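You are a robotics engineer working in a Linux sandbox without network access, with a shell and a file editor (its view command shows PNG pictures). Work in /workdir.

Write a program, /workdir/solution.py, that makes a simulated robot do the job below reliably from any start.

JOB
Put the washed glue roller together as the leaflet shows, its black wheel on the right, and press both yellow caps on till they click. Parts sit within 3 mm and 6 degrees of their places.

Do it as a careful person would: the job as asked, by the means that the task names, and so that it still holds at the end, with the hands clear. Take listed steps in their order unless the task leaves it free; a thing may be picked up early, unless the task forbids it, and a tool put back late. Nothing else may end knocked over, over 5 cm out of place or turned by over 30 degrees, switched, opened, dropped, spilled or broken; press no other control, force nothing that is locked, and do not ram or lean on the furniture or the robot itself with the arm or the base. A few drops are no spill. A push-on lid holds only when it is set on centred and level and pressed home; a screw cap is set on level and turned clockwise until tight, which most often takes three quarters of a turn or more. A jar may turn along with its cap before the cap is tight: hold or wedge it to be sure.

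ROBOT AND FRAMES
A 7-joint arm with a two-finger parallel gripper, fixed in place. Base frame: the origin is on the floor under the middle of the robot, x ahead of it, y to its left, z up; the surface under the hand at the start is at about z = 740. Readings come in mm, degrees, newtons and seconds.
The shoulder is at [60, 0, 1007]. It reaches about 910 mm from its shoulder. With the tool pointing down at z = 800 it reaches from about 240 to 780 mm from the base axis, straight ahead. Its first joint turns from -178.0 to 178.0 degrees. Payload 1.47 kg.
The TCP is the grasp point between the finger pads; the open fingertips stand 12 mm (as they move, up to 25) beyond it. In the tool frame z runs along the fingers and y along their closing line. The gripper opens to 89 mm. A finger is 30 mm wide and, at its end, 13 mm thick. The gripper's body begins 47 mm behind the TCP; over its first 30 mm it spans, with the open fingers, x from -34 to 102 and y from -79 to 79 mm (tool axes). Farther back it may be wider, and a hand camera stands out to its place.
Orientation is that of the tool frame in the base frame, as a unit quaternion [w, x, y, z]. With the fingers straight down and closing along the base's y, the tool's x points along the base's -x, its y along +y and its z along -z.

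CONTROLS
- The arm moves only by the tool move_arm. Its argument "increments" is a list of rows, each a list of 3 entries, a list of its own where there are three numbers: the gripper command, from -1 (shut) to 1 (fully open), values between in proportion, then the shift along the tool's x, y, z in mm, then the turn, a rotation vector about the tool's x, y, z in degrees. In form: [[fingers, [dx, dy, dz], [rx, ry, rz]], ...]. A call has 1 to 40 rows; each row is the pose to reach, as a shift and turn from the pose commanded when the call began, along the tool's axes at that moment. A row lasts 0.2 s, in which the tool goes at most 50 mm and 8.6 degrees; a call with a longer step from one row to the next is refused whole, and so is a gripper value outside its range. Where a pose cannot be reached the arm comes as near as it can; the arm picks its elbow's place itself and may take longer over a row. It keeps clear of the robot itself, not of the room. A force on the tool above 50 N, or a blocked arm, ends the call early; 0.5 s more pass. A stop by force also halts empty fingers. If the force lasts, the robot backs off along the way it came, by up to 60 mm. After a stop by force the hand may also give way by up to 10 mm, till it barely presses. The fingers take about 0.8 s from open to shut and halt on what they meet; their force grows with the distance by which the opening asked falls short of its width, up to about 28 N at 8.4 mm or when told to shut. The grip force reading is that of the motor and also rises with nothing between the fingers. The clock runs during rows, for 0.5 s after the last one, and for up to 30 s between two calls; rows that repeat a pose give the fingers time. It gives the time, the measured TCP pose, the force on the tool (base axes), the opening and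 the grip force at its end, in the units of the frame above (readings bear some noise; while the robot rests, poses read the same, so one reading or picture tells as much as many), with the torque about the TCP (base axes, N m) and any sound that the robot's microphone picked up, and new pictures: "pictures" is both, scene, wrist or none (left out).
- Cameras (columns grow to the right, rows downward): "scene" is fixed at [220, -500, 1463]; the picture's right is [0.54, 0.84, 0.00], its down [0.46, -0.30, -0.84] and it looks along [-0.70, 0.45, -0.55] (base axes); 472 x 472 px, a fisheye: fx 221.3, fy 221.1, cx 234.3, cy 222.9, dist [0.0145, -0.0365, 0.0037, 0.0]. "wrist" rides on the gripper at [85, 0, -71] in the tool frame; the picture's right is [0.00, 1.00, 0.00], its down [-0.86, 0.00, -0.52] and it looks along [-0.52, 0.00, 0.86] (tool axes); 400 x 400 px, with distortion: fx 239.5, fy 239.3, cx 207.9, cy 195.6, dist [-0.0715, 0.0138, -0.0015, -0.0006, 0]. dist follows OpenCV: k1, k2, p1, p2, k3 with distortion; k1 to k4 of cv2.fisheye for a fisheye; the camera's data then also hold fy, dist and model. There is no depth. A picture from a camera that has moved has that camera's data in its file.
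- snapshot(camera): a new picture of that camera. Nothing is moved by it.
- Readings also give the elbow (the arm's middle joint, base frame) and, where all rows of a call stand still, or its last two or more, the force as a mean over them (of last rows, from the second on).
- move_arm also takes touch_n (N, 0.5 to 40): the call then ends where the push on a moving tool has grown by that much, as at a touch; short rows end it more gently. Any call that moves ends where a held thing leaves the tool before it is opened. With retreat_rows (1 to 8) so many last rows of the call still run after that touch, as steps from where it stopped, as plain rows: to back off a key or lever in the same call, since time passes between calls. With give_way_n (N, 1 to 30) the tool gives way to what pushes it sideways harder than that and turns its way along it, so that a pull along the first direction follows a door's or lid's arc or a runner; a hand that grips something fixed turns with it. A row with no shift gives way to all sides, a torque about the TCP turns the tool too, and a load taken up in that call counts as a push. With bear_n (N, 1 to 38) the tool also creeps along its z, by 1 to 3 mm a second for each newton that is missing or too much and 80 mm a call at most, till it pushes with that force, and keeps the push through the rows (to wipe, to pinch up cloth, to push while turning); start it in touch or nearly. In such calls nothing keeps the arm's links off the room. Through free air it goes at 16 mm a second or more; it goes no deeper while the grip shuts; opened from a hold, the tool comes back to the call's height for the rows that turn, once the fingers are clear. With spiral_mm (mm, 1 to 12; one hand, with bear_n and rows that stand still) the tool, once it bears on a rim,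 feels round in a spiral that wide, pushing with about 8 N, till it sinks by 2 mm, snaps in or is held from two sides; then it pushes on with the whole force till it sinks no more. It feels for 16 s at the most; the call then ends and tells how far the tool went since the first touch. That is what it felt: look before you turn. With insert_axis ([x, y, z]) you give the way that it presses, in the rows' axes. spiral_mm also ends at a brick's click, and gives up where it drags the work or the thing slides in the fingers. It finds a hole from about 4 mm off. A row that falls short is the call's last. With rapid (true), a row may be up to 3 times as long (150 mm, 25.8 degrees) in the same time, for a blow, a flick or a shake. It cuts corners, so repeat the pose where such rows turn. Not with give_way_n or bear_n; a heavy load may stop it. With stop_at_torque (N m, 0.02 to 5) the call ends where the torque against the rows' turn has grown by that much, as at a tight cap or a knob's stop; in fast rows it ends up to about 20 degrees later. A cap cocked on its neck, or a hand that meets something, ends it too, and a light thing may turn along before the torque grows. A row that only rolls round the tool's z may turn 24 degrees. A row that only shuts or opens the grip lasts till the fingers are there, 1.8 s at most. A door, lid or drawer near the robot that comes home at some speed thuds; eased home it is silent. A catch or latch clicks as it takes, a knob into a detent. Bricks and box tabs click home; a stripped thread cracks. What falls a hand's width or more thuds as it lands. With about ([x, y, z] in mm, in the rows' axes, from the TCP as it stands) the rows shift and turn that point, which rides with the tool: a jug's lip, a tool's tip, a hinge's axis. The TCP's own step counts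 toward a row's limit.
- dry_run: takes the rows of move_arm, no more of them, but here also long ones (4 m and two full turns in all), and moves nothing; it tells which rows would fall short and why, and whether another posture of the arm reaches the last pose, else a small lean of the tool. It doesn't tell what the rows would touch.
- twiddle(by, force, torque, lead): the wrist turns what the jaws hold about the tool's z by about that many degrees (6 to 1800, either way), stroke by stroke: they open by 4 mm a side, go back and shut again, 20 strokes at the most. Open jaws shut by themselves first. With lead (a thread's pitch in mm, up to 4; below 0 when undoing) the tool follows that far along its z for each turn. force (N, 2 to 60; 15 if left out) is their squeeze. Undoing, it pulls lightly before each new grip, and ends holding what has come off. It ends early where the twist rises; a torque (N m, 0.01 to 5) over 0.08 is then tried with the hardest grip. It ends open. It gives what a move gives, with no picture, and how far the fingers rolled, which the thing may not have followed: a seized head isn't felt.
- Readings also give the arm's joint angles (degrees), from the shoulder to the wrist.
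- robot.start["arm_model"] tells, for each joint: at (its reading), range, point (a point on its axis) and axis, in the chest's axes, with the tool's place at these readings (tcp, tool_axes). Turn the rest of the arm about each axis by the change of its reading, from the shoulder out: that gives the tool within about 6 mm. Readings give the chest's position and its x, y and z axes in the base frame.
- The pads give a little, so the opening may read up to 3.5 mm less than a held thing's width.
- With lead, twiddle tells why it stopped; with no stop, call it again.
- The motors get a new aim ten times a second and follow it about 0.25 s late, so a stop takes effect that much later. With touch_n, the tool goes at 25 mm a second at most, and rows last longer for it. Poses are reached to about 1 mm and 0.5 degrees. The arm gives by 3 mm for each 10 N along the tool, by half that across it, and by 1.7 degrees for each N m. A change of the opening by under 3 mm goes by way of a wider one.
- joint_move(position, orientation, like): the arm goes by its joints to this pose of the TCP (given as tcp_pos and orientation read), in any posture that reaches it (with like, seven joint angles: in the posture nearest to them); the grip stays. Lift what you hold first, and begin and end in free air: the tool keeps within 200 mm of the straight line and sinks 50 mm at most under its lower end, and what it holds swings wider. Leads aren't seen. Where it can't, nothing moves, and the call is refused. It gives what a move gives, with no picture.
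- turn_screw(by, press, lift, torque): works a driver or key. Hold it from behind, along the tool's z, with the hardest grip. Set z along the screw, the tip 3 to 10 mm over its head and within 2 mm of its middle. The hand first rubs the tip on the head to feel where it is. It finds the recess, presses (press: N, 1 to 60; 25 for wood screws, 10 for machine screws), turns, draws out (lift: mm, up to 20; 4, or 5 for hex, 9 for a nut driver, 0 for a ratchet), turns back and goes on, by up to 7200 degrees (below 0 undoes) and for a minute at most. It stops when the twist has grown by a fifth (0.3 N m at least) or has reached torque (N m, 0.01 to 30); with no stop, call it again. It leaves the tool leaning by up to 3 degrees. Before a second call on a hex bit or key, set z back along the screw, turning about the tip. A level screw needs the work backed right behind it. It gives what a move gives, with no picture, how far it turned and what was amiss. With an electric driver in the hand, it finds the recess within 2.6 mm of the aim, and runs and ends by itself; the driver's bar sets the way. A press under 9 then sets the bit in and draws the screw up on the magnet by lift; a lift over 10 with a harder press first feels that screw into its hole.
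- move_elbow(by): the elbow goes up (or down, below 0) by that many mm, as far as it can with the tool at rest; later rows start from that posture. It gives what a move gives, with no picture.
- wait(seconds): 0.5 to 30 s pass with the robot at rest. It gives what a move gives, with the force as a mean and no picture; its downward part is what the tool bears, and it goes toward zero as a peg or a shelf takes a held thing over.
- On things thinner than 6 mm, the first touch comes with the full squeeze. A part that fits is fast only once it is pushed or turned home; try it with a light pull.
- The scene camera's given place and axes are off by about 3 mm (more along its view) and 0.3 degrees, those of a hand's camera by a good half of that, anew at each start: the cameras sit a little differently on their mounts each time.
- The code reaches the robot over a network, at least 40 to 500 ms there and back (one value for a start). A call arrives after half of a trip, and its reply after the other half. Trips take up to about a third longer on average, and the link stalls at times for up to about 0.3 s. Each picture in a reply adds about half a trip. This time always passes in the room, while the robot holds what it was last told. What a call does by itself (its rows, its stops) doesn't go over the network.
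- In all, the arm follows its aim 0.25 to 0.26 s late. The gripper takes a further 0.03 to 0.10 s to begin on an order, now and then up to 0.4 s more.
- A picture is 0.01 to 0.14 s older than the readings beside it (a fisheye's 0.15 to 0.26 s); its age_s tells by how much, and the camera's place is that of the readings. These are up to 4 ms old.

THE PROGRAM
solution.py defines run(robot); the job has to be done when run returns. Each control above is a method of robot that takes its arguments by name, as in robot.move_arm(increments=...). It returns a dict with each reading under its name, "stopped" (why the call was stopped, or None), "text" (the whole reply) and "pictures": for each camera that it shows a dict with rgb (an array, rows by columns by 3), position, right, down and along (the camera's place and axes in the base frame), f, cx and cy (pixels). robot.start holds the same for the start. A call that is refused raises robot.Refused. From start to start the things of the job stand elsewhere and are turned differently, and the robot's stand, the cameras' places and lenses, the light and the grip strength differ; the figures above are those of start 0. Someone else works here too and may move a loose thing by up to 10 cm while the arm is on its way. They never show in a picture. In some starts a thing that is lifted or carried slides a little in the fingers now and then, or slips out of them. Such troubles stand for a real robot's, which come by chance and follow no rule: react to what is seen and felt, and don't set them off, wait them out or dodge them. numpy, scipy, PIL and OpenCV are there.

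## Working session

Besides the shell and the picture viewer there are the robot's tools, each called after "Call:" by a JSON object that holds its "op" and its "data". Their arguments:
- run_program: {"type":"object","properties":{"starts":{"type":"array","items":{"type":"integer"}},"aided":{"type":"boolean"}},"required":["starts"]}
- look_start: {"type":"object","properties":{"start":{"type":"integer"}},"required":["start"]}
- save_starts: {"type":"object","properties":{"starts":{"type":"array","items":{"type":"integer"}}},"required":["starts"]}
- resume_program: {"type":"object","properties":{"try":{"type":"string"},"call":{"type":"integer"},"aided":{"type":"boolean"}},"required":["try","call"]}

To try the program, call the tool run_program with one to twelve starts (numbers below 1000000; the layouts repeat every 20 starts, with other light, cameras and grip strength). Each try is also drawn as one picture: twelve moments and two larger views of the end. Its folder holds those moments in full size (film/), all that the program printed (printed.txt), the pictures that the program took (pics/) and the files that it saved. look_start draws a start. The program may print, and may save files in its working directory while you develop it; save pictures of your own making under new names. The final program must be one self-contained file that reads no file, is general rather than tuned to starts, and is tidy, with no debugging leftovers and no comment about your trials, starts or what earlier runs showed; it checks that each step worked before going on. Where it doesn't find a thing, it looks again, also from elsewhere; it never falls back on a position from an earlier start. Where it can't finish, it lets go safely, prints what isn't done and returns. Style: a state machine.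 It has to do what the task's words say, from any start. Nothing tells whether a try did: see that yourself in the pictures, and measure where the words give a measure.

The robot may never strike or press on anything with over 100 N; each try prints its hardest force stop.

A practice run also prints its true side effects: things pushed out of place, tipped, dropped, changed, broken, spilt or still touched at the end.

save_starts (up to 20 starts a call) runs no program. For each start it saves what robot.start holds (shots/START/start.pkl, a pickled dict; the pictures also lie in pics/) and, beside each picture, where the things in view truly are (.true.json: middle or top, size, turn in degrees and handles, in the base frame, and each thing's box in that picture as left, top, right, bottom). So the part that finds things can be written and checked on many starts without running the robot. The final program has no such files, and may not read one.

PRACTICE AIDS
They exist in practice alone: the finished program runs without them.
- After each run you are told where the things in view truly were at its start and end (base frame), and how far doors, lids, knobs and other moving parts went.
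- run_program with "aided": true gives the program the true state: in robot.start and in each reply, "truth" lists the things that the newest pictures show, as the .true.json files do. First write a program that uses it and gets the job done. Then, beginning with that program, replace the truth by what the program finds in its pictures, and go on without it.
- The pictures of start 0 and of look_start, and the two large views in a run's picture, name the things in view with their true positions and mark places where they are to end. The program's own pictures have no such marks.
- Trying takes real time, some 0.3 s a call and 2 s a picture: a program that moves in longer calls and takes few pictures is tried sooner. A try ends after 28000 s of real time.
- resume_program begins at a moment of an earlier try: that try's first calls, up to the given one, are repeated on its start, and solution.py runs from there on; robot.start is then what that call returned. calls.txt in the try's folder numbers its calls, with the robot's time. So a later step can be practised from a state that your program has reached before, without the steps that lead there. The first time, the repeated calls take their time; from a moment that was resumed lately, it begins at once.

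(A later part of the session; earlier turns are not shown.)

```bash
cd /workdir && cat src/45_plan.py src/50_arm.py
```

```text
# ---------------------------------------------------------------- planning

UPPER_ARM, FOREARM, FOREARM_DROOP, WRIST_OFFSET, HAND_LENGTH = 297.7, 351.2, 12.75, 76.0, 247.0
LET_GO = 5.0        # how much wider than a part the fingers open to leave it
TILTS = (0, 6, -6, 12, -12, 18, -18, 24, -24, 30, -30, 37, -37, 45, -45, 53, -53, 60, -60)

# A grasp as planned: the tool's pose, the part's pose in the hand, where it is to go, how far above
# that it is let go, how wide its faces are apart, and how much wider the fingers open on the way in.
Plan = collections.namedtuple("Plan", "tool hold goal drop width spare cost")
NO_PLAN = Plan(None, None, None, 0, 0, 0, np.inf)


def lean_of(tool):
    return float(np.degrees(np.arccos(np.clip(-tool[2, 2], -1, 1))))


def wrist_of(tool):
    """The wrist's place from the shoulder with the elbow up, and how far the hand is bent down there."""
    along = tool[:3, 2]
    flange = tool[:3, 3] - HAND_LENGTH * along - SHOULDER
    outward = unit(flange * (1, 1, 0))
    forearm, bend = outward, 90.0
    for _ in range(3):
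        wrist = flange - np.sign(bend) * WRIST_OFFSET * unit(forearm - (forearm @ along) * along)
        span = norm(wrist)
        inner = np.arccos(np.clip((FOREARM ** 2 + span ** 2 - UPPER_ARM ** 2) / (2 * FOREARM * span), -1, 1))
        pitch = np.arcsin(wrist[2] / span) - inner - np.radians(FOREARM_DROOP)
        forearm = np.cos(pitch) * outward + np.sin(pitch) * Z
        bend = np.degrees(pitch - np.arctan2(along[2], along @ outward))
    return wrist, bend


def strain(tool):
    """How awkward a pose is for the arm; infinite where it is out of reach."""
    wrist, bend = wrist_of(tool)
    roll = abs(wrap(yaw_and_lean(tool)[0] - azimuth(tool[:3, 3])))
    if norm(wrist[:2]) < 130 or not 225 < norm(wrist) < 640 or roll > 160:
        return np.inf
    return max(0, (roll - 100) / 40) ** 2 + max(0, (norm(wrist) - 605) / 25) ** 2 + min(max(0, (15 - bend) / 10), 4)


@functools.cache
def hand_points(opening):
    """Points on the fingers, on the front of the hand and on the rest of it."""
    shape = gripper_shape(opening)
    fine, medium, coarse = shape.skin(3.0), shape.skin(6.0), shape.skin(12.0)
    return fine[fine[:, 2] > -17], medium[(medium[:, 2] <= -17) & (medium[:, 2] > -78)], coarse[coarse[:, 2] <= -78]


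def room_for(tools, opening, things, limit=5.0, load=None):
    """The least clearance, up to a limit, of the hand and its load at these poses; below 0 also in the table."""
    least = limit
    clouds = [(points, points.mean(0), norm(points - points.mean(0)).max())
              for points in (*hand_points(round(opening)), load) if points is not None]
    for tool, (points, middle, radius) in itertools.product(tools, clouds):
        least = min(least, 20 * ((points @ tool[2, :3]).min() + tool[2, 3] - TABLE))
        for thing in things:
            relative = inverse(thing.pose) @ tool
            low, high = thing.shape.bounds
            centre = apply(relative, middle)
            if least > 0 and norm(centre - np.clip(centre, low, high)) < radius + limit:
                least = min(least, thing.shape.clearance(apply(relative, points), limit))
        if least <= 0:
            break
    return least


def closings(part, rough):
    """The lines along which the fingers may close on a part, each with its grip and the hand's tilts about it.

    A rough grip takes a cap aslant, which serves only to move it.
    """
    for grip in part.shape.grips:
        closing = part.pose[:3, grip.axis]
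        yield closing, grip, TILTS
        for roll in (12, -12, 22, -22) if part.shape.rolls else ():
            yield (part.pose @ turn(x=roll))[:3, grip.axis], grip._replace(cost=grip.cost + 2), TILTS[:5]
        for swivel in (9, -9, 18, -18, 35, -35) if rough and part.shape is CAP else ():
            aslant = apply(turn(z=swivel), closing)
            width = np.ptp(apply(part.pose, part.shape.shell) @ aslant)
            yield aslant, grip._replace(width=width, sinks=(4, 7), cost=8 - grip.cost + abs(swivel) / 4), TILTS


def grasps(part, rough):
    """All ways to set the fingers on a part as it lies: the tool's pose, the width and a cost."""
    across, back = np.meshgrid(np.linspace(-15, 15, 31), np.linspace(-30, 0, 31))
    for closing, grip, tilts in closings(part, rough):
        if abs(closing[2]) > 0.65:
            continue
        down = unit(closing[2] * closing - Z)
        for tilt, (j, sink) in itertools.product(tilts, enumerate(grip.sinks)):
            cosine, sine, _ = direction(tilt)
            depth = back * cosine - across * sine
            touching = depth > depth.max() - sink - grip.rise
            offset = (-(across * cosine + back * sine)[touching].mean(), 0, sink - depth.max())
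            for sign, (i, anchor) in itertools.product((1, -1), enumerate(grip.anchors)):
                upright = pose(apply(part.pose, anchor), np.c_[sign * np.cross(closing, down), sign * closing, down])
                tool = upright @ shift(*offset) @ turn(y=tilt) @ shift(z=-reach_of_tips(grip.width))
                yield tool, grip.width, grip.cost + 0.3 * i + 0.5 * j + 2 * (part.shape.rolls and sink < 5)


def way_in(tool, width, part, things):
    """What it costs the hand to get to a grasp and lift off, the spare opening that it takes, and how far
    it keeps to one side, for the closing fingers to push the part over."""
    best = (np.inf, 0, 0)
    if room_for([tool], width, things) < -2.5 or room_for([tool], width + 6, [part]) <= 1:
        return best
    for aside, spares in ((0, (20, 14, 9)), (3.5, (9,)), (-3.5, (9,))):
        at = tool @ shift(y=aside)
        least = room_for([shift(z=up) @ at for up in (0, 15, 40)], width, things) if best[0] > 2 else 0
        for spare in spares if least > 1 else ():
            approach = [at @ shift(z=-back) for back in (0, 8, 20, 45)]
            room = min(least, room_for(approach, min(width + spare, 89), things))
            if room > 1:
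                best = min(best, (0.08 * (20 - spare) + 0.5 * max(0, 4 - room) + 0.3 * abs(aside), spare, aside))
            if room >= min(least, 4):
                break
    return best


def way_out(tool, width, things, drops):
    """What it costs the hand to let go at that pose and leave, and the drop that it takes."""
    best = (np.inf, 0)
    for drop in sorted(drops, reverse=True):
        at = shift(z=drop) @ tool
        room = room_for([at @ shift(z=-back) for back in (0, 15)], width + LET_GO, things, 3.0)
        if room < 0.3:
            break
        best = min(best, (0.12 * drop + 0.4 * (3 - room), drop))
    retreat = [shift(z=best[1] + up) @ tool for up in (10, 25, 50)]
    if best[0] < np.inf and room_for(retreat, width + LET_GO, things) < 0.3:
        return np.inf, 0
    return best


def plan_move(part, goals, things, drops, shunned, rough=False):
    """The best grasp that takes a part to one of the goals, each a pose with a cost.

    Where there is none, the plan's cost is infinite.
    """
    options = []
    for tool, width, cost in grasps(part, rough):
        cost += (lean_of(tool) / 25) ** 2 + strain(tool) + strain(tool @ shift(z=-70))
        cost += sum(4 for other in shunned if norm(untwist(inverse(other) @ tool)) < 20)
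        hold = inverse(part.pose) @ tool
        for goal, extra in goals if cost < np.inf else ():
            lean = lean_of(goal @ hold)
            if lean < 62:
                options.append((cost + extra + (lean / 16) ** 2, tool, width, goal, goal @ hold))
    best, entries, patience = NO_PLAN, {}, 150
    for cost, tool, width, goal, end in sorted(options, key=lambda option: option[0]):
        patience -= best is not NO_PLAN
        if cost > best.cost or not patience:
            break
        if id(tool) not in entries:
            entries[id(tool)] = way_in(tool, width, part, things)
        entry, spare, aside = entries[id(tool)]
        if cost + entry < best.cost:
            cost += strain(end) + strain(shift(z=100) @ end) / 2
        if cost + entry < best.cost:
            leaving, drop = way_out(end, width, things, drops)
            cost += entry + leaving
            if cost < best.cost:
                best = Plan(tool @ shift(y=aside), inverse(tool) @ part.pose, goal, drop, width, spare, cost)
    return best


def bottom_of(shape, at):
    return apply(at, shape.shell)[:, 2].min()


def likenesses(shape, at):
    """The poses in which a shape looks the same as at that one."""
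    rolls = range(-40, 41, 10) if shape.rolls else (0,)
    return [at @ twin @ turn(x=roll) for twin in shape.twins for roll in rolls]


def levelled(shape, at):
    """The same pose, a roller being rolled so that its y lies level."""
    if not shape.rolls or abs(at[2, 0]) > 0.95:
        return at
    y = unit(np.cross(Z, at[:3, 0]))
    return pose(at[:3, 3], np.c_[at[:3, 0], y, np.cross(at[:3, 0], y)])


def viewpoint(target, yaw, distance, slant):
    """The tool pose whose camera looks at the target, so far off the vertical, from the heading yaw."""
    tool = hand((0, 0, 0), yaw) @ turn(y=31.2 - slant)
    camera = tool @ CAMERA_IN_TOOL
    return shift(*(target - distance * camera[:3, 2] - camera[:3, 3])) @ tool


def viewpoints(target, distance, count, things, blinds, taken=()):
    """Clear tool poses that show the target past the blinds from different sides."""
    ring = target + np.array([15 * direction(angle) + 8 * Z for angle in range(0, 360, 60)])
    options = []
    for roll, slant, farther in itertools.product(range(-135, 136, 30), (31, 16, 0, -15), (0, 50, 110)):
        tool = viewpoint(target, azimuth(target) + roll, distance + farther, slant)
        cost = strain(tool) + (31 - slant) / 30 + farther / 50 + abs(roll) / 200
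        if cost < np.inf:
            eye = (tool @ CAMERA_IN_TOOL)[:3, 3]
            hidden = np.any([np.zeros(len(ring))] + [blind.hides(eye, ring, 1.0) for blind in blinds], 0)
            options.append((cost + 6 * hidden.mean(), unit(target - eye), tool))
    chosen, sights = [], [unit(target - view.camera[:3, 3]) for view in taken]
    while options and len(chosen) < count:
        options.sort(key=lambda o: o[0] + 6 * sum(max(0, 0.75 - norm(o[1] - sight)) for sight in sights))
        _, sight, tool = options.pop(0)
        if room_for([tool], 89, things, 20.0) > 15:
            chosen.append(tool)
            sights.append(sight)
    return sorted(chosen, key=lambda tool: wrap(yaw_and_lean(tool)[0] - azimuth(target)))


# ---------------------------------------------------------------- moving

HEADROOM = 135.0        # over the table, for whatever the arm swings across it


def polar(tool):
    """Azimuth, radius, height, roll and lean of the tool, as seen from the shoulder."""
    angle = azimuth(tool[:3, 3])
    roll, lean = yaw_and_lean(turn(z=-angle) @ tool)
    return np.r_[angle, norm((tool[:3, 3] - SHOULDER)[:2]), tool[2, 3], roll, lean[:2]]


def from_polar(p):
    return shift(*SHOULDER[:2]) @ turn(z=p[0]) @ hand((p[1], 0, p[2]), p[3], (*p[4:], 0))


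def way(start, goal, step=40.0, last_joint=0.0):
    """Poses a row apart that swing round the shoulder, the wrist rolling the way it has room for."""
    a, b = polar(start), polar(goal)
    roll = wrap(b[3] - a[3])
    a[3] = b[3] - roll if abs(roll) < 20 else wrap(a[3] + last_joint) - last_joint
    rough = [from_polar(p) for p in np.linspace(a, b, 7)]
    moves = np.array([untwist(inverse(p) @ q) for p, q in zip(rough, rough[1:])])
    count = 1 + int(6 * max(norm(moves[:, :3]).max() / step, norm(moves[:, 3:]).max() / 7.5))
    return [from_polar(p) for p in np.linspace(a, b, count + 1)[1:]]


def raised(tool, height, pull=0.0):
    """The tool at that height or more, pulled toward the shoulder and kept within easy reach."""
    p = polar(tool)
    p[1:3] = max(p[1] - pull, min(p[1], 330)), max(p[2], height)
    for _ in range(30):
        span = norm(wrist_of(from_polar(p))[0])
        p[1] += 8 * (int(span < 235) - int(span > 630))
    return from_polar(p)


def route(start, goal, opening, things, load=None):
    """The stops of the lowest way up, across and down that has room; None if there is none."""
    points = np.vstack([hand_points(round(opening))[0]] + ([] if load is None else [load]))
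    floor = TABLE + HEADROOM - min((points @ tool[2, :3]).min() for tool in (start, goal))
    best = (0.0, None)
    for higher, pull in sorted(itertools.product((0, 60, 130, 190), (0, 50, 120)), key=sum):
        up, over = (raised(tool, floor + higher, pull) for tool in (start, goal))
        room = room_for(way(up, over, 25.0), opening, things, 20.0, load)
        if room > best[0]:
            legs = way(start, up, 20.0)[1:] + way(over, goal, 20.0)[:-1]
            room = min(room, max(1, 5 * room_for(legs, opening, things, 4.0, load)))
        if room > best[0]:
            best = (room, [up, over, goal])
        if room >= 20:
            break
    return best[1]


class Arm:
    """The robot. Each move is worked out from the measured pose, so errors do not add up."""

    def __init__(self, robot):
        self.robot, self.reading = robot, robot.start
        self.grip = 1.0
        self.mount = np.zeros(6)
        self.latched = False    # whether the last that was heard of a catch was its taking

    @property
    def tool(self):
        w, x, y, z = self.reading["orientation"]
        return pose(self.reading["tcp_pos"], Rotation.from_quat([x, y, z, w]).as_matrix())

    @property
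    def opening(self):
        return self.reading["gripper_width"]

    def follow(self, start, poses, **options):
        """Go through the poses, one to a row. Returns why the arm stopped early, or None."""
        while poses:
            batch, poses = poses[:20], poses[20:]
            steps = [untwist(inverse(start) @ p) for p in batch]
            rows = [[self.grip, step[:3].tolist(), step[3:].tolist()] for step in steps]
            self.reading = self.robot.move_arm(increments=rows, **options)
            for sound in re.findall("snap|click|pop", str(self.reading.get("heard"))):
                self.latched = sound != "pop"
            if self.reading["stopped"] or "out of reach" in self.reading["text"]:
                return self.reading["stopped"] or "out of reach"
            start = batch[-1]
        return None

    def go(self, goal, step=40.0, start=None, **options):
        start = self.tool if start is None else start
        return self.follow(start, way(start, goal, step, self.reading["joint angles"][6]) + [goal], **options)

    def stay(self, rows, **options):
        return self.follow(self.tool, [self.tool] * rows, **options)

    def open_to(self, opening):
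        self.grip = float(np.clip(opening / 44.5 - 1, -1, 1))
        self.stay(3)

    def look(self, load=None):
        picture = self.robot.snapshot(camera="wrist")["pictures"]["wrist"]
        return View(picture, self.tool[:3, 3], self.opening, self.mount, load)
```

```bash
cd /workdir && cat src/40_search.py src/30_vision.py
```

```text
# ---------------------------------------------------------------- searching

def thinned(points, count):
    return np.linspace(0, len(points) - 1, min(count, len(points))).astype(int)


def tolerance(shape):
    """How coarsely a shape may be searched for."""
    return 12.0 if shape is LEAFLET else 3.0


def colour_marks(thing, view, others, edges):
    """Visible points with the colour they should have: on the thing, on its mark, and round it."""
    camera, shape, gap = view.camera, thing.shape, 2 * tolerance(thing.shape)
    eye = camera[:3, 3]
    marks = []
    for colour, local in ((shape.colour, shape.patches), ("black", shape.black_patches)):
        points = apply(thing.pose, local)
        points = points[~thing.hides(eye, points, -0.3) & view.shows(points, view.project(points), others)]
        marks.append((points[thinned(points, 30)], view.likeness(colour)))
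    points, _, normals, _ = edges
    keep = thinned(points, 40)
    aside = gap * normals[keep] @ camera[:3, :2].T
    halo = np.vstack([points[keep] + aside, points[keep] - aside])
    if shape.colour == "grey":
        around = np.maximum(view.likeness("grey"), view.likeness("red"))
    else:
        around = view.open_field - view.likeness(shape.colour)
    return marks + [(halo[~thing.hides(eye, eye + 3 * (halo - eye), 0.6 * gap)], around)]


def agreement(thing, views, others, moves=np.eye(4)[None]):
    """How well edges and colours agree with the thing after each of the moves (in the base frame)."""
    sums, counts = np.zeros((2, 4, len(moves)))
    for view in views:
        edges = points, _, normals, _ = view.edges_of(thing, others)
        if len(points) < 8:
            continue
        keep = thinned(points, 70)
        layers = np.round(np.degrees(np.arctan2(normals[keep, 1], normals[keep, 0])) / 22.5).astype(int) % 8
        reach = tolerance(thing.shape) * view.data["f"] / norm(thing.position - view.camera[:3, 3])
        outline = points[keep], view.edginess(int(np.clip(round(reach), 1, 7)))
        for k, (marks, image) in enumerate([outline] + colour_marks(thing, view, others, edges)):
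            spots = view.spots(marks, moves)
            counts[k] += view.open_field.take(spots).sum(1)
            sums[k] += image.take(spots + (0 if k else layers * view.open_field.size)).sum(1)
    edge, inner = sums[0] / (counts[0] + 12), sums[1] / (counts[1] + 1)
    if thing.shape.rolls:       # a barrel shines, and shows its colour less purely
        inner = np.minimum(1.45 * inner, 1)
    black, halo = (sums[2:] + 1) / (counts[2:] + 1)
    return edge, (0.05 + 0.95 * inner) * (0.4 + 0.6 * black) * (0.2 + 0.8 * halo)


def credit(thing, views, others):
    """How sure it is that a fitted thing is there, from 0 to 1."""
    return thing.support * thing.seen / (thing.seen + 8) * agreement(thing, views, others)[1][0]


def refit(thing, views, others, slack=None, span=10):
    """A copy of the thing, fitted to the views from up to so many pixels off, with its credit."""
    copy = Thing(thing.shape, thing.pose, slack or thing.slack, thing.slack_axes)
    align(copy, views, others, span)
    fit([copy], views, others, first=[thing.pose])
    copy.credit = credit(copy, views, others)
    return copy


def settle(thing, views, others, slack=Thing.ON_TABLE):
    """A loose part fitted to the views. It is taken to lie another way only where that fits clearly better."""
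    best = refit(thing, views, others, slack)
    askew = refit(best, views, others, Thing.FREE)
    before, after = (apply(levelled(thing.shape, t.pose), thing.shape.shell) for t in (best, askew))
    if askew.clarity > 1.1 * best.clarity and norm(after - before).max() > (3.5 if best.sure else 2):
        best = askew
    return best


def seam_shows(cap, views, others):
    """Whether the upper face of a cap that lies on its side has the dark line where its leg begins."""
    across = np.copysign(9.6, cap.pose[2, 0])
    lines = apply(cap.pose, [[(across, y, z) for y in np.linspace(-10, 10, 15)] for z in np.arange(-5, 1.1, 0.5)])
    dips = []
    for view in views:
        pixels = view.project(lines)
        if view.shows(lines[6], pixels[6], others).all():
            light = np.log(1 + cv2.remap(view.smooth, pixels.astype(np.float32), None, cv2.INTER_LINEAR).sum(2)).mean(1)
            dips.append(((light[:-8] + light[8:]) / 2 - light[4:-4]).max())
    return bool(dips) and np.median(dips) > 0.02


def right_way_up(thing, views, others):
    """Of the poses that give a fitted thing much the same outline, the one that the views bear out."""
    def merit(rival):
        if rival.shape is CAP and abs(rival.pose[2, 0]) > 0.7:
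            return rival.evidence * (2 if seam_shows(rival, views, others) else 0.5)
        return rival.evidence * (1 + 0.04 * rival.pose[2, 2])

    rivals = [refit(Thing(thing.shape, thing.pose @ other), views, others, (1, 1, 0.5, 0.5, 0.5, 2), span=3)
              for other in [np.eye(4)] + thing.shape.lookalikes]
    return max(rivals, key=merit)


def overlaps(thing, others):
    """Whether a thing would stand well inside one of the others."""
    points = apply(thing.pose, thing.shape.shell)
    samples = np.array_split(points[np.random.default_rng(0).permutation(len(points))], 6)
    return any(max(other.shape.clearance(apply(inverse(other.pose), sample), 1.0) for sample in samples)
               < -0.8 * tolerance(other.shape) for other in others)


def best_views(position, views, others, count):
    """The views that show most of what lies round a place, the sharpest first."""
    ring = position + np.array([radius * direction(a) for a in range(0, 360, 45) for radius in (20, 60)])
    merits = [view.shows(ring, view.project(ring), others).mean() / norm(position - view.camera[:3, 3])
              for view in views]
    return [views[i] for i in np.argsort(merits)[::-1][:count] if merits[i] >= 0.3 * max(merits)]


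CELL = 6.0
GRID = np.stack(np.meshgrid(np.arange(-300, 1100, CELL), np.arange(-700, 1100, CELL), [TABLE]), -1)[:, :, 0]


def from_above(views, images, height=0.0, others=(), region=np.ones(GRID.shape[:2], bool)):
    """The mean of the views' images, laid out on a region of the grid at that height over the table."""
    points = GRID[region] + height * Z
    total, shown = np.zeros(len(points)), np.zeros(len(points))
    for view, image in zip(views, images):
        spots = view.spots(points)[0]
        field = view.open_field.take(spots) > 0
        for other in others:
            field[field] = ~other.hides(view.camera[:3, 3], points[field], 1.0)
        total += image.take(spots) * field
        shown += field
    result = np.zeros(region.shape, np.float32)
    result[region] = total / np.maximum(shown, 1)
    return result


def table_top(views):
    """Which cells of the grid lie on the table: the rectangle round the large grey stretches."""
    grey = from_above(views, [view.likeness("table") for view in views]) > 0.7
    reach = norm((GRID - SHOULDER)[..., :2])
    grey = cv2.morphologyEx((grey & (reach > 260)).astype(np.uint8), cv2.MORPH_OPEN, np.ones((7, 7)))
    contours, _ = cv2.findContours(grey, cv2.RETR_EXTERNAL, cv2.CHAIN_APPROX_SIMPLE)
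    if contours:
        largest = max(map(cv2.contourArea, contours))
        box = cv2.minAreaRect(np.vstack([c for c in contours if cv2.contourArea(c) > 0.2 * largest]))
        cv2.fillConvexPoly(grey, np.round(cv2.boxPoints(box)).astype(np.int32), 2)
    return (grey == 2) & (reach < 950)


def traces(shape, view, others):
    """The pixels that may show the shape. Grey counts only at an edge, or where it covers something else."""
    past_leaflet = view.field_past([thing for thing in others if thing.shape is LEAFLET])
    image = view.likeness(shape.colour) * cv2.erode(past_leaflet, np.ones((13, 13)))
    if shape.colour == "grey":
        covering = 1 - view.field_past([thing for thing in others if thing.shape in (FRAME, RACK)])
        image = cv2.erode(image, np.ones((5, 5))) * np.maximum(view.edginess(1).max(0), covering)
    return cv2.dilate(image, np.ones((3, 3)))


def likely_places(shape, views, others, region, heights, count):
    """Places over a region of the grid where the shape's colour gathers, the likeliest first."""
    images = [traces(shape, view, others) for view in views]
    size = min(shape.radius, 150) / CELL
    shares = np.array([cv2.GaussianBlur(share, (0, 0), 0.4 * size) - 0.7 * cv2.GaussianBlur(share, (0, 0), 1.2 * size)
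                       for share in (from_above(views, images, height, others, region) for height in heights)])
    places = []
    while len(places) < count and shares.max() > 0.005:
        level, *cell = np.unravel_index(shares.argmax(), shares.shape)
        place = GRID[tuple(cell)]
        places.append(place + heights[level] * Z)
        shares[:, norm(GRID - place) < max(0.45 * shape.radius, 20)] = 0
    return places


def floor_under(place, things):
    """The height of the table at a place, or of the base plate that stands there."""
    plates = [thing.shape.high[0, 2] for thing in things if thing.shape in (RACK, FRAME)
              and thing.shape.clearance(apply(inverse(thing.pose), [(*place[:2], TABLE + 2)]), 1.0) < 0]
    return TABLE + max(plates, default=0)


def guesses_at(shape, start, views, others, rises=(0,)):
    """The best poses, each with a score, among those shifted from the start and turned about the vertical."""
    step = 1.3 * tolerance(shape)
    count = min(3 + shape.radius // (2 * step), 11)
    offsets = step * np.arange(-count, count + 1)
    moves = np.array([shift(x, y, z) for x in offsets for y in offsets for z in rises])
    middle = apply(start, shape.patches).mean(0) * (1, 1, 0)
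    symmetric = any((start @ twin @ inverse(start))[2, 2] > 0.99 for twin in shape.twins[1:])
    yaws = np.arange(0, 180 if symmetric else 360, min(15.0, np.degrees(2.6 * tolerance(shape) / shape.radius)))
    if shape is LEAFLET:
        yaws = azimuth(middle) - 90 + yaws[yaws < 130] - 65
    guesses = []
    for yaw in yaws:
        at = shift(*middle) @ turn(z=yaw) @ shift(*-middle) @ start
        scores = np.multiply(*agreement(Thing(shape, at), views[:2], others, moves))
        guesses.append((scores.max(), moves[scores.argmax()] @ at))
    peaks = [g for k, g in enumerate(guesses) if g[0] >= max(guesses[k - 1][0], guesses[(k + 1) % len(guesses)][0])]
    return sorted(peaks, key=lambda guess: -guess[0])[:2]


def most_credible(things, others):
    return max((thing for thing in things if not overlaps(thing, others)), key=credit_of, default=None)


def credit_of(thing):
    return thing.credit if thing else 0.0


def search(shape, views, others, region, rests=None):
    """The most credible thing of that shape that lies on the floor of a region of the grid, or None."""
    best = None
    height = apply(shape.rests[0], shape.patches)[:, 2].mean()
    places = likely_places(shape, views, others, region, [height, height + 14], 6)     # on the table or on a base plate
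    rests = rests or shape.rests
    for place, rest in [*itertools.product(places[:3], rests), *itertools.product(places[3:], rests[:2])]:
        near, middle = best_views(place, views, others, 3), apply(rest, shape.patches).mean(0)
        start = shift(*(place - middle)[:2], floor_under(place, others)) @ rest
        found = [refit(Thing(shape, at), near, others, span=4 + tolerance(shape))
                 for _, at in guesses_at(shape, start, near, others)]
        best = max(best, most_credible(found, others), key=credit_of)
        if credit_of(best) > (0.55 if rest is rests[-1] else 0.75) and best.sure:
            break
    return best


def attitudes(shape):
    """Turns that tip a shape every way, about 25 degrees apart; of those that look the same, one."""
    if shape.rolls:
        return [turn(y=pitch) for pitch in ((0, 20, 40, -20, -40) if len(shape.twins) == 1 else (0, 20, 40))]
    kept = []
    for x, y in itertools.product(np.arange(0, 360, 22.5), np.arange(-90, 91, 22.5)):
        tipped = turn(y=y) @ turn(x=x)
        if all((other @ twin)[2, :3] @ tipped[2, :3] < 0.94 for other in kept for twin in shape.twins):
            kept.append(tipped)
    return kept


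def search_askew(shape, views, others, region):
    """The same for a thing that leans on others or lies on top of them."""
    found = []
    for place in likely_places(shape, views, others, region, range(10, 131, 15), 2):
        near, guesses = best_views(place, views, others, 4), []
        for attitude in attitudes(shape):
            start = shift(*place - apply(attitude, shape.patches).mean(0)) @ attitude
            guesses += guesses_at(shape, start, near, others, (-10, 0, 10))
        for _, at in sorted(guesses, key=lambda guess: -guess[0])[:8]:
            found.append(refit(refit(Thing(shape, at), near, others, Thing.FREE, span=12), near, others))
        if any(thing.sure for thing in found):
            break
    return most_credible(found, others)


# ---------------------------------------------------------------- seeing

CAMERA_IN_TOOL = shift(85.3, 0, -70.8) @ turn(y=-31.2) @ turn(z=90)
COLOURS = {     # hue and its spread, range of saturation, range of brightness
    "red": ((2, 13), (0.24, 2), (0.12, 9)),
    "yellow": ((46, 11), (0.5, 2), (0.35, 9)),
    "brass": ((46, 12), (0.45, 2), (0.12, 9)),
    "beech": ((34, 9), (0.22, 0.62), (0.6, 9)),
    "oak": ((26, 9), (0.27, 0.7), (0.5, 9)),
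    "blue": ((222, 35), (0.15, 2), (0.12, 9)),
    "black": ((0, 200), (-1, 0.33), (-1, 0.68)),
    "grey": ((0, 200), (-1, 0.2), (0.5, 9)),
    "white": ((0, 200), (-1, 0.22), (1.28, 9)),
    "table": ((0, 200), (-1, 0.11), (0.5, 9)),
}

# Edge points in the base frame and as pixels, their normals in the picture, and on which side of
# them (1 or -1) the thing's colour lies where they are on its outline against the background.
Edges = collections.namedtuple("Edges", "points pixels normals sides")


class View:
    """A wrist picture with the pose of the camera that took it."""

    def __init__(self, picture, tcp_position, opening, mount, load=None):
        self.data = picture
        self.smooth = cv2.GaussianBlur(picture["rgb"].astype(np.float32), (0, 0), 0.6)
        axes = Rotation.from_matrix(np.c_[picture["right"], picture["down"], picture["along"]]).as_matrix()
        self.tool = pose(picture["position"], axes) @ inverse(CAMERA_IN_TOOL)
        self.tool[:3, 3] = (self.tool[:3, 3] + tcp_position) / 2
        self.mount = mount      # shared estimate of how the camera really sits on the hand
        self.jitter = np.zeros(6)
        self.riders = [Thing(gripper_shape(round(opening), as_seen=True), np.eye(4))] + [load] * bool(load)
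        self.maps = {}

    @property
    def camera(self):
        return self.tool @ twist(self.jitter) @ CAMERA_IN_TOOL @ twist(self.mount)

    def project(self, points):
        local = apply(inverse(self.camera), points)
        return np.stack(self.lens(local[..., 0], local[..., 1], local[..., 2]), -1)

    def lens(self, right, down, along):
        k1, k2, p1, p2, k3 = map(float, self.data["dist"])
        along = np.maximum(along, 1.0)
        x, y = np.clip(right / along, -1.5, 1.5), np.clip(down / along, -1.5, 1.5)
        r = x * x + y * y
        gain = 1 + r * (k1 + r * (k2 + r * k3)) + 2 * (p1 * y + p2 * x)
        return (self.data["f"] * (x * gain + p2 * r) + self.data["cx"],
                self.data["fy"] * (y * gain + p1 * r) + self.data["cy"])

    def rays(self, pixels):
        d = self.data
        matrix = np.array([[d["f"], 0, d["cx"]], [0, d["fy"], d["cy"]], [0, 0, 1.0]])
        flat = cv2.undistortPoints(np.reshape(pixels, (-1, 1, 2)).astype(float), matrix, np.array(d["dist"], float))
        return np.c_[flat[:, 0], np.ones(len(flat))] @ self.camera[:3, :3].T

    def spots(self, points, moves=np.eye(4)[None]):
        """For each move and each point, the index of its pixel in a flattened image."""
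        height, width = self.smooth.shape[:2]
        local = (inverse(self.camera) @ moves)[:, :3].transpose(1, 0, 2).astype(np.float32)
        columns, rows = self.lens(*(local @ np.c_[points, np.ones(len(points))].T.astype(np.float32)))
        return (np.clip(rows + 0.5, 0, height - 1).astype(np.int32) * width
                + np.clip(columns + 0.5, 0, width - 1).astype(np.int32))

    def field_past(self, things):
        """1 where the picture shows the room past the things and the hand, else 0."""
        height, width = self.smooth.shape[:2]
        pixels = np.stack(np.meshgrid(np.arange(2, width, 4), np.arange(2, height, 4)), -1).reshape(-1, 2)
        field = self.shows(self.camera[:3, 3] + 2000 * self.rays(pixels), pixels, things).reshape(height // 4, -1)
        return cv2.resize(field.astype(np.float32), (width, height), interpolation=cv2.INTER_NEAREST)

    def open_field(self):
        return self.field_past([])

    def hsv(self):
        """Hue, saturation and brightness, with the grey of the table as the measure."""
        rgb = self.smooth.reshape(-1, 3)
        top = rgb.max(1)
        grey = rgb[(np.ptp(rgb, axis=1) < 0.17 * top) & (top > 65) & (top < 250)]
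        grey = np.vstack([grey, np.full((300, 3), 130.0)])
        warmth = grey[:, 0] / grey[:, 2]
        grey = grey[warmth <= np.percentile(warmth, 45)]
        tint = np.median(grey / grey.mean(1, keepdims=True), 0) * np.percentile(grey.mean(1), 45)
        return cv2.cvtColor((self.smooth / tint).astype(np.float32), cv2.COLOR_RGB2HSV)

    def likeness(self, colour):
        """How well each pixel has that colour, from 0 to 1."""
        def within(value, low, high, soft):
            return np.clip(np.minimum(value - low, high - value) / soft + 0.5, 0, 1)

        if colour not in self.maps:
            (hue, spread), saturation, brightness = COLOURS[colour]
            h, s, v = np.moveaxis(self.hsv, 2, 0)
            self.maps[colour] = (within(wrap(h - hue), -spread, spread, 4) * within(s, *saturation, 0.08)
                                 * within(v, *brightness, 0.15) * self.open_field).astype(np.float32)
        return self.maps[colour]

    def edginess(self, reach):
        """For eight directions, how clear a colour step lies within so many pixels."""
        if reach not in self.maps:
            dx, dy = (cv2.Sobel(self.smooth, cv2.CV_32F, *order, scale=1 / 8) for order in ((1, 0), (0, 1)))
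            slopes = [norm(dx * n[0] + dy * n[1]) for n in map(direction, np.arange(8) * 22.5)]
            layers = []
            for k, slope in enumerate(slopes):
                step = np.maximum(slope - 1.5 * slopes[k - 4] - 1, 0).astype(np.float32)
                step = step / (step + 5) * cv2.erode(self.open_field, np.ones((5, 5)))
                discs = [cv2.getStructuringElement(cv2.MORPH_ELLIPSE, (2 * r + 1,) * 2) for r in (reach, reach // 2)]
                layers.append(sum(cv2.dilate(step, disc) for disc in discs) / 2)
            self.maps[reach] = np.array(layers)
        return self.maps[reach]

    def shows(self, points, pixels, others=()):
        """Which points lie in the picture, clear of the hand and of the other things."""
        height, width = self.smooth.shape[:2]
        clear = ((pixels > 4) & (pixels < (width - 5, 0.865 * height))).all(1)
        eye = self.camera[:3, 3]
        for rider in self.riders:
            clear &= ~Thing(rider.shape, self.tool @ twist(self.jitter) @ rider.pose).hides(eye, points, 1.2)
        for other in others:
            clear &= ~other.hides(eye, points, 0.4)
        return clear

    def edges_of(self, thing, others=()):
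        """The points of the thing's edges that are in sight."""
        camera, back = self.camera, inverse(thing.pose)
        eye = apply(back, camera[:3, 3])
        local, tangents = thing.shape.outline(eye)
        keep = ~thing.shape.hides(eye, local)
        points, ahead = apply(thing.pose, local[keep]), apply(thing.pose, (local + 0.2 * tangents)[keep])
        pixels = self.project(points)
        along = self.project(ahead) - pixels
        keep = self.shows(points, pixels, others) & (norm(along) > 10 / norm(points - camera[:3, 3]))
        points, pixels, normals = points[keep], pixels[keep], unit(along[keep])[:, ::-1] * (1, -1)
        ends = (apply(back, points + aside * normals @ camera[:3, :2].T) for aside in (1.2, -1.2))
        plus, minus = (thing.shape.hides(eye, eye + 4 * (end - eye), 0, coloured=True) for end in ends)
        return Edges(points, pixels, normals, 1.0 * plus - minus)

    def gradients(self, edges):
        """How many pixels each edge point goes along its normal for a mm along x, y and z."""
        return np.stack([((self.project(edges.points + 0.01 * e) - edges.pixels) * edges.normals).sum(1) / 0.01
                         for e in (X, Y, Z)], 1)

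    def steps_across(self, edges, colour, span):
        """Offsets along the edges' normals, the colour step at each, and how well its sides suit the edge."""
        offsets = np.arange(-span - 2, span + 2.01, 0.5)

        def profile(image, aside):
            spots = edges.pixels + aside * edges.normals[:, ::-1] * (-1, 1)
            spots = spots[:, None] + offsets[:, None] * edges.normals[:, None]
            return cv2.remap(image, spots.astype(np.float32), None, cv2.INTER_CUBIC, borderMode=cv2.BORDER_REPLICATE)

        rgb = sum(profile(self.smooth, aside) for aside in (-1, 0, 1)) / 3
        tint = np.clip(profile(self.likeness(colour), 0), 0, 1)
        plus, minus, sides = tint[:, 8:], tint[:, :-8], edges.sides[:, None]
        inside, outside = np.where(sides > 0, plus, minus), np.where(sides > 0, minus, plus)
        suiting = np.where(sides == 0, 0.7, (0.3 + 0.7 * inside) * (1 - 0.3 * outside))
        return offsets[4:-4], norm(rgb[:, 5:-3] - rgb[:, 3:-5]), suiting

    def nearest_edges(self, edges, colour, span):
        """Along each normal, the offset to the likeliest colour step, its strength and how well it suits."""
        offsets, slope, suiting = self.steps_across(edges, colour, span + 0.5)
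        inner, offsets, suiting = slope[:, 1:-1], offsets[1:-1], suiting[:, 1:-1]
        peaks = (inner >= slope[:, :-2]) & (inner > slope[:, 2:])
        merit = peaks * np.minimum(inner, 20 + 0.3 * inner) * suiting * np.exp(-(offsets / span) ** 2)
        best, rows = merit.argmax(1), np.arange(len(merit))
        a, b, c = (slope[rows, best + k] for k in range(3))
        found = merit.max(1) > 0
        return offsets[best] + found * 0.25 * (a - c) / np.minimum(a - 2 * b + c, -1e-6), found * b, suiting[rows, best]


def levers(gradients, arms):
    return np.c_[gradients, np.radians(np.cross(arms, gradients))]


SCATTER = np.random.default_rng(0).uniform(-1, 1, (4000, 6)).astype(np.float32)


def align(thing, views, others, span):
    """Of many poses within the thing's slack and so many pixels, take the one whose edges fit best."""
    axes = block_diag(thing.slack_axes, thing.slack_axes)
    rows, merits = [np.zeros((0, 6))], []
    for view in views:
        edges = view.edges_of(thing, others)
        if len(edges.points) > 2:
            _, slope, suiting = view.steps_across(edges, thing.shape.colour, span + 3)
            peaks = slope * (slope >= cv2.dilate(slope, np.ones((1, 3))))
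            merits.append(suiting * peaks ** 2 / (peaks ** 2 + 60))
            rows.append(levers(view.gradients(edges), edges.points - thing.position) @ axes)
    if not merits:
        return
    rows, merits = np.vstack(rows), np.vstack(merits)
    limits = np.minimum(2 * np.array(thing.slack), span / np.maximum(np.percentile(np.abs(rows), 97, axis=0), 1e-6))
    rows, width = (2 * rows * limits).astype(np.float32), merits.shape[1]
    best = np.zeros((1, 6), np.float32)
    for spread, blur in ((1, 3), (0.35, 2), (0.15, 1.5), (0.06, 1.5)):
        field = np.max([np.roll(merits, k, 1) * np.exp(-0.5 * (k / blur) ** 2) for k in range(-6, 7)], 0)
        field[:, :3] = field[:, -3:] = 0
        tries = np.vstack([best, best[np.arange(len(SCATTER)) % len(best)] + spread * SCATTER])
        columns = np.clip(tries @ rows.T + width / 2, 0, width - 1).astype(np.int32)
        scores = field.take(columns + width * np.arange(len(rows), dtype=np.int32)).mean(1)
        scores *= 1 - 0.01 * ((tries * limits / thing.slack) ** 2).sum(1)
        best = tries[np.argsort(-scores)[:int(1 + 60 * spread)]]
    thing.move(axes @ (best[0] * limits))


def fit(things, views, others=(), spans=(2.5, 2, 1.5, 1.5), calibrate=False, first=None):
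    """Move the things until their edges lie on those of the pictures, within their slack from the first poses.

    With several views each one's pose may give by its reading noise; with calibrate, the
    camera's mount is estimated too.
    """
    first = first or [thing.pose for thing in things]
    jitter = (0.45, 0.45, 0.45, 0.07, 0.07, 0.07) if len(views) > 1 else (1e-3,) * 6
    mount = (2, 2, 2, 0.25, 0.25, 0.25) if calibrate else (1e-3,) * 6
    stiffness = 1 / np.concatenate([t.slack for t in things] + [jitter] * len(views) + [mount]).astype(float) ** 2
    axes = block_diag(*[t.slack_axes for t in things for _ in range(2)], np.eye(6 * len(views) + 6))
    prior = axes * stiffness @ axes.T
    for span in spans:
        moved = [np.r_[t.position - p[:3, 3], untwist(t.pose @ inverse(p))[3:]] for t, p in zip(things, first)]
        state = np.concatenate(moved + [v.jitter * (len(views) > 1) for v in views] + [views[0].mount * calibrate])
        normal, pull = prior.copy(), -prior @ state
        for i, thing in enumerate(things):
            found = clear = thing.seen = 0
            for j, view in enumerate(views):
                edges = view.edges_of(thing, [t for t in (*things, *others) if t is not thing])
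                if len(edges.points) < 3:
                    continue
                offsets, strength, suiting = view.nearest_edges(edges, thing.shape.colour, span)
                weights = suiting * np.clip((strength - 2.5) / 10, 0, 1) / (1 + (offsets / (0.35 * span)) ** 2) ** 2
                found += np.sum(np.clip((strength - 2) / 4, 0, 1) * (np.abs(offsets) < 0.9))
                clear += np.sum(suiting * strength / (strength + 10) * np.exp(-offsets ** 2))
                thing.seen += len(offsets)
                gradients = view.gradients(edges)
                rows = np.zeros((len(offsets), len(prior)))
                rows[:, 6 * i:6 * i + 6] = levers(gradients, edges.points - thing.position)
                for column, seat in ((6 * (len(things) + j), view.tool), (len(prior) - 6, view.camera)):
                    rows[:, column:column + 6] = -levers(gradients @ seat[:3, :3], apply(inverse(seat), edges.points))
                normal += rows.T @ (rows * weights[:, None])
                pull += rows.T @ (weights * offsets)
            thing.support, thing.clarity = found / max(thing.seen, 1), clear / max(thing.seen, 1)
        steps = np.linalg.solve(normal, pull).reshape(-1, 6)
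        for thing, step in zip(things, steps):
            thing.move(step)
        if len(views) > 1:
            for view, step in zip(views, steps[len(things):]):
                view.jitter = view.jitter + step
        if calibrate:
            views[0].mount += steps[-1]
```

```bash
cd /workdir && cat src/10_geometry.py; cat tools/skip.py tools/dev.py tools/ev.sh tools/lg.sh; ls runs | tail -40
```

```text
"""Assemble the glue roller: trough, wiper, brass roller, rubber roller, two caps, shelf.

Every part is found by fitting its known outline to wrist-camera pictures, gripped where the
hand is clear of all that is known, aimed by sight against the frame and seated by feel.
Lengths are in mm, angles in degrees, forces in N; poses are 4 x 4 matrices in the base frame.
"""
import collections
import functools
import itertools
import re

import cv2
import numpy as np
from scipy.linalg import block_diag
from scipy.spatial.transform import Rotation

TABLE = 740.0
SHOULDER = np.array([60.0, 0.0, 1007.0])
X, Y, Z = np.eye(3)


# ---------------------------------------------------------------- poses

def pose(position=(0, 0, 0), axes=None):
    result = np.eye(4)
    result[:3, 3] = position
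    if axes is not None:
        result[:3, :3] = axes
    return result


def shift(x=0.0, y=0.0, z=0.0):
    return pose((x, y, z))


def turn(x=0.0, y=0.0, z=0.0):
    return pose(axes=Rotation.from_rotvec([x, y, z], degrees=True).as_matrix())


def twist(six):
    """The pose of a shift (first three) and a rotation vector (last three)."""
    return shift(*six[:3]) @ turn(*six[3:])


def untwist(p):
    return np.r_[p[:3, 3], Rotation.from_matrix(p[:3, :3]).as_rotvec(degrees=True)]


def inverse(p):
    return pose(-p[:3, :3].T @ p[:3, 3], p[:3, :3].T)


def apply(p, points):
    return np.asarray(points, float) @ p[:3, :3].T + p[:3, 3]


def norm(v):
    return np.linalg.norm(v, axis=-1)


def unit(v):
    return v / np.maximum(norm(v), 1e-9)[..., None]


def wrap(angle):
    return (angle + 180.0) % 360.0 - 180.0


def heading(v):
    return float(np.degrees(np.arctan2(v[1], v[0])))


def direction(angle):
    return np.array([np.cos(np.radians(angle)), np.sin(np.radians(angle)), 0.0])


def azimuth(position):
    return heading(np.asarray(position) - SHOULDER)


def hand(position, yaw, lean=(0, 0, 0)):
    """The tool pointing down with its x at the heading yaw, then leant by a rotation vector."""
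    return shift(*position) @ turn(*lean) @ turn(z=yaw) @ turn(x=180)


def yaw_and_lean(tool):
    along = tool[:3, 2]
    axis = np.cross(-Z, along)
    lean = unit(axis) * np.degrees(np.arctan2(norm(axis), -along[2]))
    return heading((turn(*-lean) @ tool)[:3, 0]), lean




# ---- practice only: do only the listed steps
_ts=Assembly.take_stock
def _t(self):
    r=_ts(self)
    if not self.done:
        self.done=[s for k,s in enumerate(STEPS) if k not in DROP_STEPS]
        self.seated=lambda: [Thing(s.shape,self.seat(s)) for k,s in enumerate(STEPS) if k in DROP_STEPS and s in self.done]
    return r
Assembly.take_stock=_t


# ---- development helpers
import pickle,time,sys
np.set_printoptions(precision=2,suppress=True,linewidth=170)
LOG=[]; INSEARCH=False; OUT=None; JOB=None
def say(*a):
    global OUT
    OUT=OUT or open('log.txt','w'); print(*a,file=OUT,flush=True)
SHAPES={'roller frame':(FRAME,shift(0,14,-53)),'glue trough':(TROUGH,shift()),'glue wiper':(WIPER,shift()),'brass roller':(BRASS,shift(x=-9)),'rubber roller':(RUBBER,shift()),'feed shelf':(SHELF,shift()),'bearing cap':(CAP,shift())}
def truths(tr,name):
    return [Thing(SHAPES[name][0],shift(*t['centre'])@turn(z=t['yaw'])@SHAPES[name][1]) for t in tr if t['name']==name]
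def _look(self,load=None):
    r=self.robot.snapshot(camera='wrist'); v=View(r['pictures']['wrist'],self.tool[:3,3],self.opening,self.mount,load); v.id=len(LOG)
    LOG.append(dict(pic=v.data,tcp=self.tool[:3,3].copy(),opening=self.opening,mount=self.mount.copy(),t=self.reading['t'],truth=r.get('truth'),fits=[],hold=JOB and JOB.hold,
        things=[(t.shape.colour,t.pose) for t in JOB.things()] if JOB and JOB.frame else []))
    say(f'  look #{v.id}'); return v
Arm.look=_look
_follow=Arm.follow
def _f(self,start,poses,**o):
    t0=self.tool; s=_follow(self,start,poses,**o); r=self.reading
    if o or s or len(poses)==3 and np.allclose(start,poses[-1]) or 'heard' in r:
        say(f"   mv t={r['t']} {({k:v for k,v in o.items() if k!='insert_axis'})} asked={(poses[-1]-start)[:3,3].round(1)} went={(self.tool-t0)[:3,3].round(1)} F={r['wrist_force']} w={r['gripper_width']}"+(f" lift={JOB.lift():.1f}" if JOB and JOB.hold is not None else ''),r.get('heard',''),(s or '')[:90].replace('the force on the tool changed by as much as was asked','TOUCH'))
    return s
Arm.follow=_f
_refit=refit
def refit(thing,views,others,slack=None,quiet=False,**k):
    c=_refit(thing,views,others,slack,**k)
    if not quiet and not INSEARCH:
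        say(f"    fit {c.shape.colour} {[v.id for v in views]} moved={np.r_[c.position-thing.position,untwist(inverse(thing.pose)@c.pose)[3:]].round(1)} sup={c.support:.2f}/{c.seen} cr={c.credit:.2f} cl={c.clarity:.2f}")
        for v in views: LOG[v.id]['fits'].append((c.shape.colour,c.pose,v.jitter.copy()))
    return c
def desc(c): return f"{c.position.round(1)} up={c.pose[2,:3].round(2)} sup={c.support:.2f} cr={c.credit:.2f} cl={c.clarity:.2f}" if c else 'None'
def _ws(f):
    def g(shape,views,*a,**k):
        global INSEARCH
        t0=time.process_time(); INSEARCH=True; c=f(shape,views,*a,**k); INSEARCH=False
        say(f"    {f.__name__} {shape.colour} -> "+desc(c),f'{time.process_time()-t0:.0f}s')
        if c:
            for v in views: LOG[v.id]['fits'].append((c.shape.colour,c.pose,v.jitter.copy()))
        return c
    return g
search=_ws(search); search_askew=_ws(search_askew)
NAME={'grey':'glue trough','blue':'glue wiper','brass':'brass roller','black':'rubber roller','yellow':'bearing cap','beech':'feed shelf'}
_insp=Assembly.inspect
def _i(self,guess,others):
    global INSEARCH
    INSEARCH=True; c=_insp(self,guess,others); INSEARCH=False
    for l in LOG[-2:]: l['fits'].append((c.shape.colour,c.pose,np.zeros(6)))
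    tr=[t for l in LOG[-2:] for t in l['truth'] or [] if t['name']==NAME[c.shape.colour]]
    t=min(tr,key=lambda t:norm(c.position-t['centre']),default=None)
    say(f"    inspect #{len(LOG)-1} {desc(c)} TRUE",t and (t['centre'],t['tilt'])); return c
Assembly.inspect=_i
_misfit=misfit
def misfit(shape,at,goal):
    m=_misfit(shape,at,goal); say(f'    misfit {m[0]:.1f} mm {m[1]:.1f} deg',(at-goal)[:3,3].round(1)); return m
_in_hand=Assembly.in_hand
def _ih(self,view,others):
    global INSEARCH
    h=self.plan.hold; INSEARCH=True
    try: r=_in_hand(self,view,others)
    except Trouble: say(f'    hand #{view.id} SWUNG',untwist(self.hold@inverse(h)).round(1)); raise
    finally: INSEARCH=False
    say(f'    hand #{view.id}','SLID'*(h is not self.plan.hold),untwist(inverse(h)@self.hold).round(1),f'sup={r.support:.2f} cl={r.clarity:.2f}'); LOG[view.id]['fits'].append((r.shape.colour,r.pose,view.jitter.copy()))
    return r
Assembly.in_hand=_ih
def _wrap(name):
    f=getattr(Assembly,name)
    def g(self):
        say(f"== {name} [{self.step.name}] t={self.arm.reading['t']} cpu={time.process_time():.0f}")
        try: r=f(self)
        except Exception as e: say('!! ',repr(e)); raise
        if name=='choose_grasp' and self.step in self.loose:
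            p=self.plan; say(f"    plan w={p.width}+{p.spare} lean={lean_of(p.tool):.0f}/{lean_of(p.goal@inverse(p.hold)):.0f} drop={p.drop} cost={p.cost:.1f} staging={self.staging} at={p.tool[:3,3].round()} goalup={p.goal[2,:3].round(1)}")
        if name=='calibrate': say('    mount',self.arm.mount,untwist(self.frame.pose),self.frame.support)
        return r
    setattr(Assembly,name,g)
for _n in 'survey calibrate take_stock locate choose_grasp pick set_down carry insert press check recover give_up withdraw put_aside find_frame hunt'.split():
    if hasattr(Assembly,_n): _wrap(_n)
def save(): pickle.dump(LOG,open('log.pkl','wb'))
def run(robot):
    global JOB
    JOB=Assembly(robot)
    try: JOB.run()
    finally: save()
#!/bin/bash
# ev.sh RUNTAG : events only
for d in /workdir/runs/*$1; do echo "# $(basename $d) $(grep '^== ' $d/log.txt | tail -1 | cut -d']' -f2)"; awk '/^== /{st=$0; sub(/ t=.*/,"",st); sub(/== /,"",st)} /^!!/{print " !! " st ": " substr($0,5); on=1} /^== hunt/{on=1} /^== check/{on=0} /DROP/{print} on&&/inspect|search|plan w/{print}' $d/log.txt | sed -e 's/  */ /g' -e 's/\[ /[/g' -e 's/ \]/]/g' -e 's/Trouble//' -e 's/\.0\([],]\)/\1/g' | cut -c1-150; done
#!/bin/bash
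# lg.sh RUNTAG FROM_REGEX [nlines] [occurrence]
f=$(ls -d /workdir/runs/*$1 | tail -1)/log.txt
awk -v pat="$2" -v occ="${4:-1}" '$0~pat{c++} c>=occ{print}' $f | grep -v "look #" | grep -v "asked=\[0. 0. 0.\] went.*F=.*w=[0-9.]* *$" | sed -e 's/; the command.*//' -e 's/stopped in row [0-9]*: //' -e 's/it sank and bears.*/SANK/' -e "s/'//g" -e 's/  */ /g' -e 's/\[ /[/g' -e 's/ \]/]/g' | cut -c1-170 | head -${3:-40}
026_start68
026_start69
026_start70
026_start72
027_start200
027_start203
027_start206
027_start209
027_start211
027_start213
027_start214
027_start215
027_start216
027_start217
027_start218
027_start219
028_start73
028_start74
028_start86
028_start97
029_start221
029_start222
029_start224
029_start225
029_start226
029_start227
029_start228
029_start230
029_start231
029_start232
029_start235
029_start238
030_start221
030_start231
031_start101
031_start141
031_start161
031_start181
031_start221
031_start81
```

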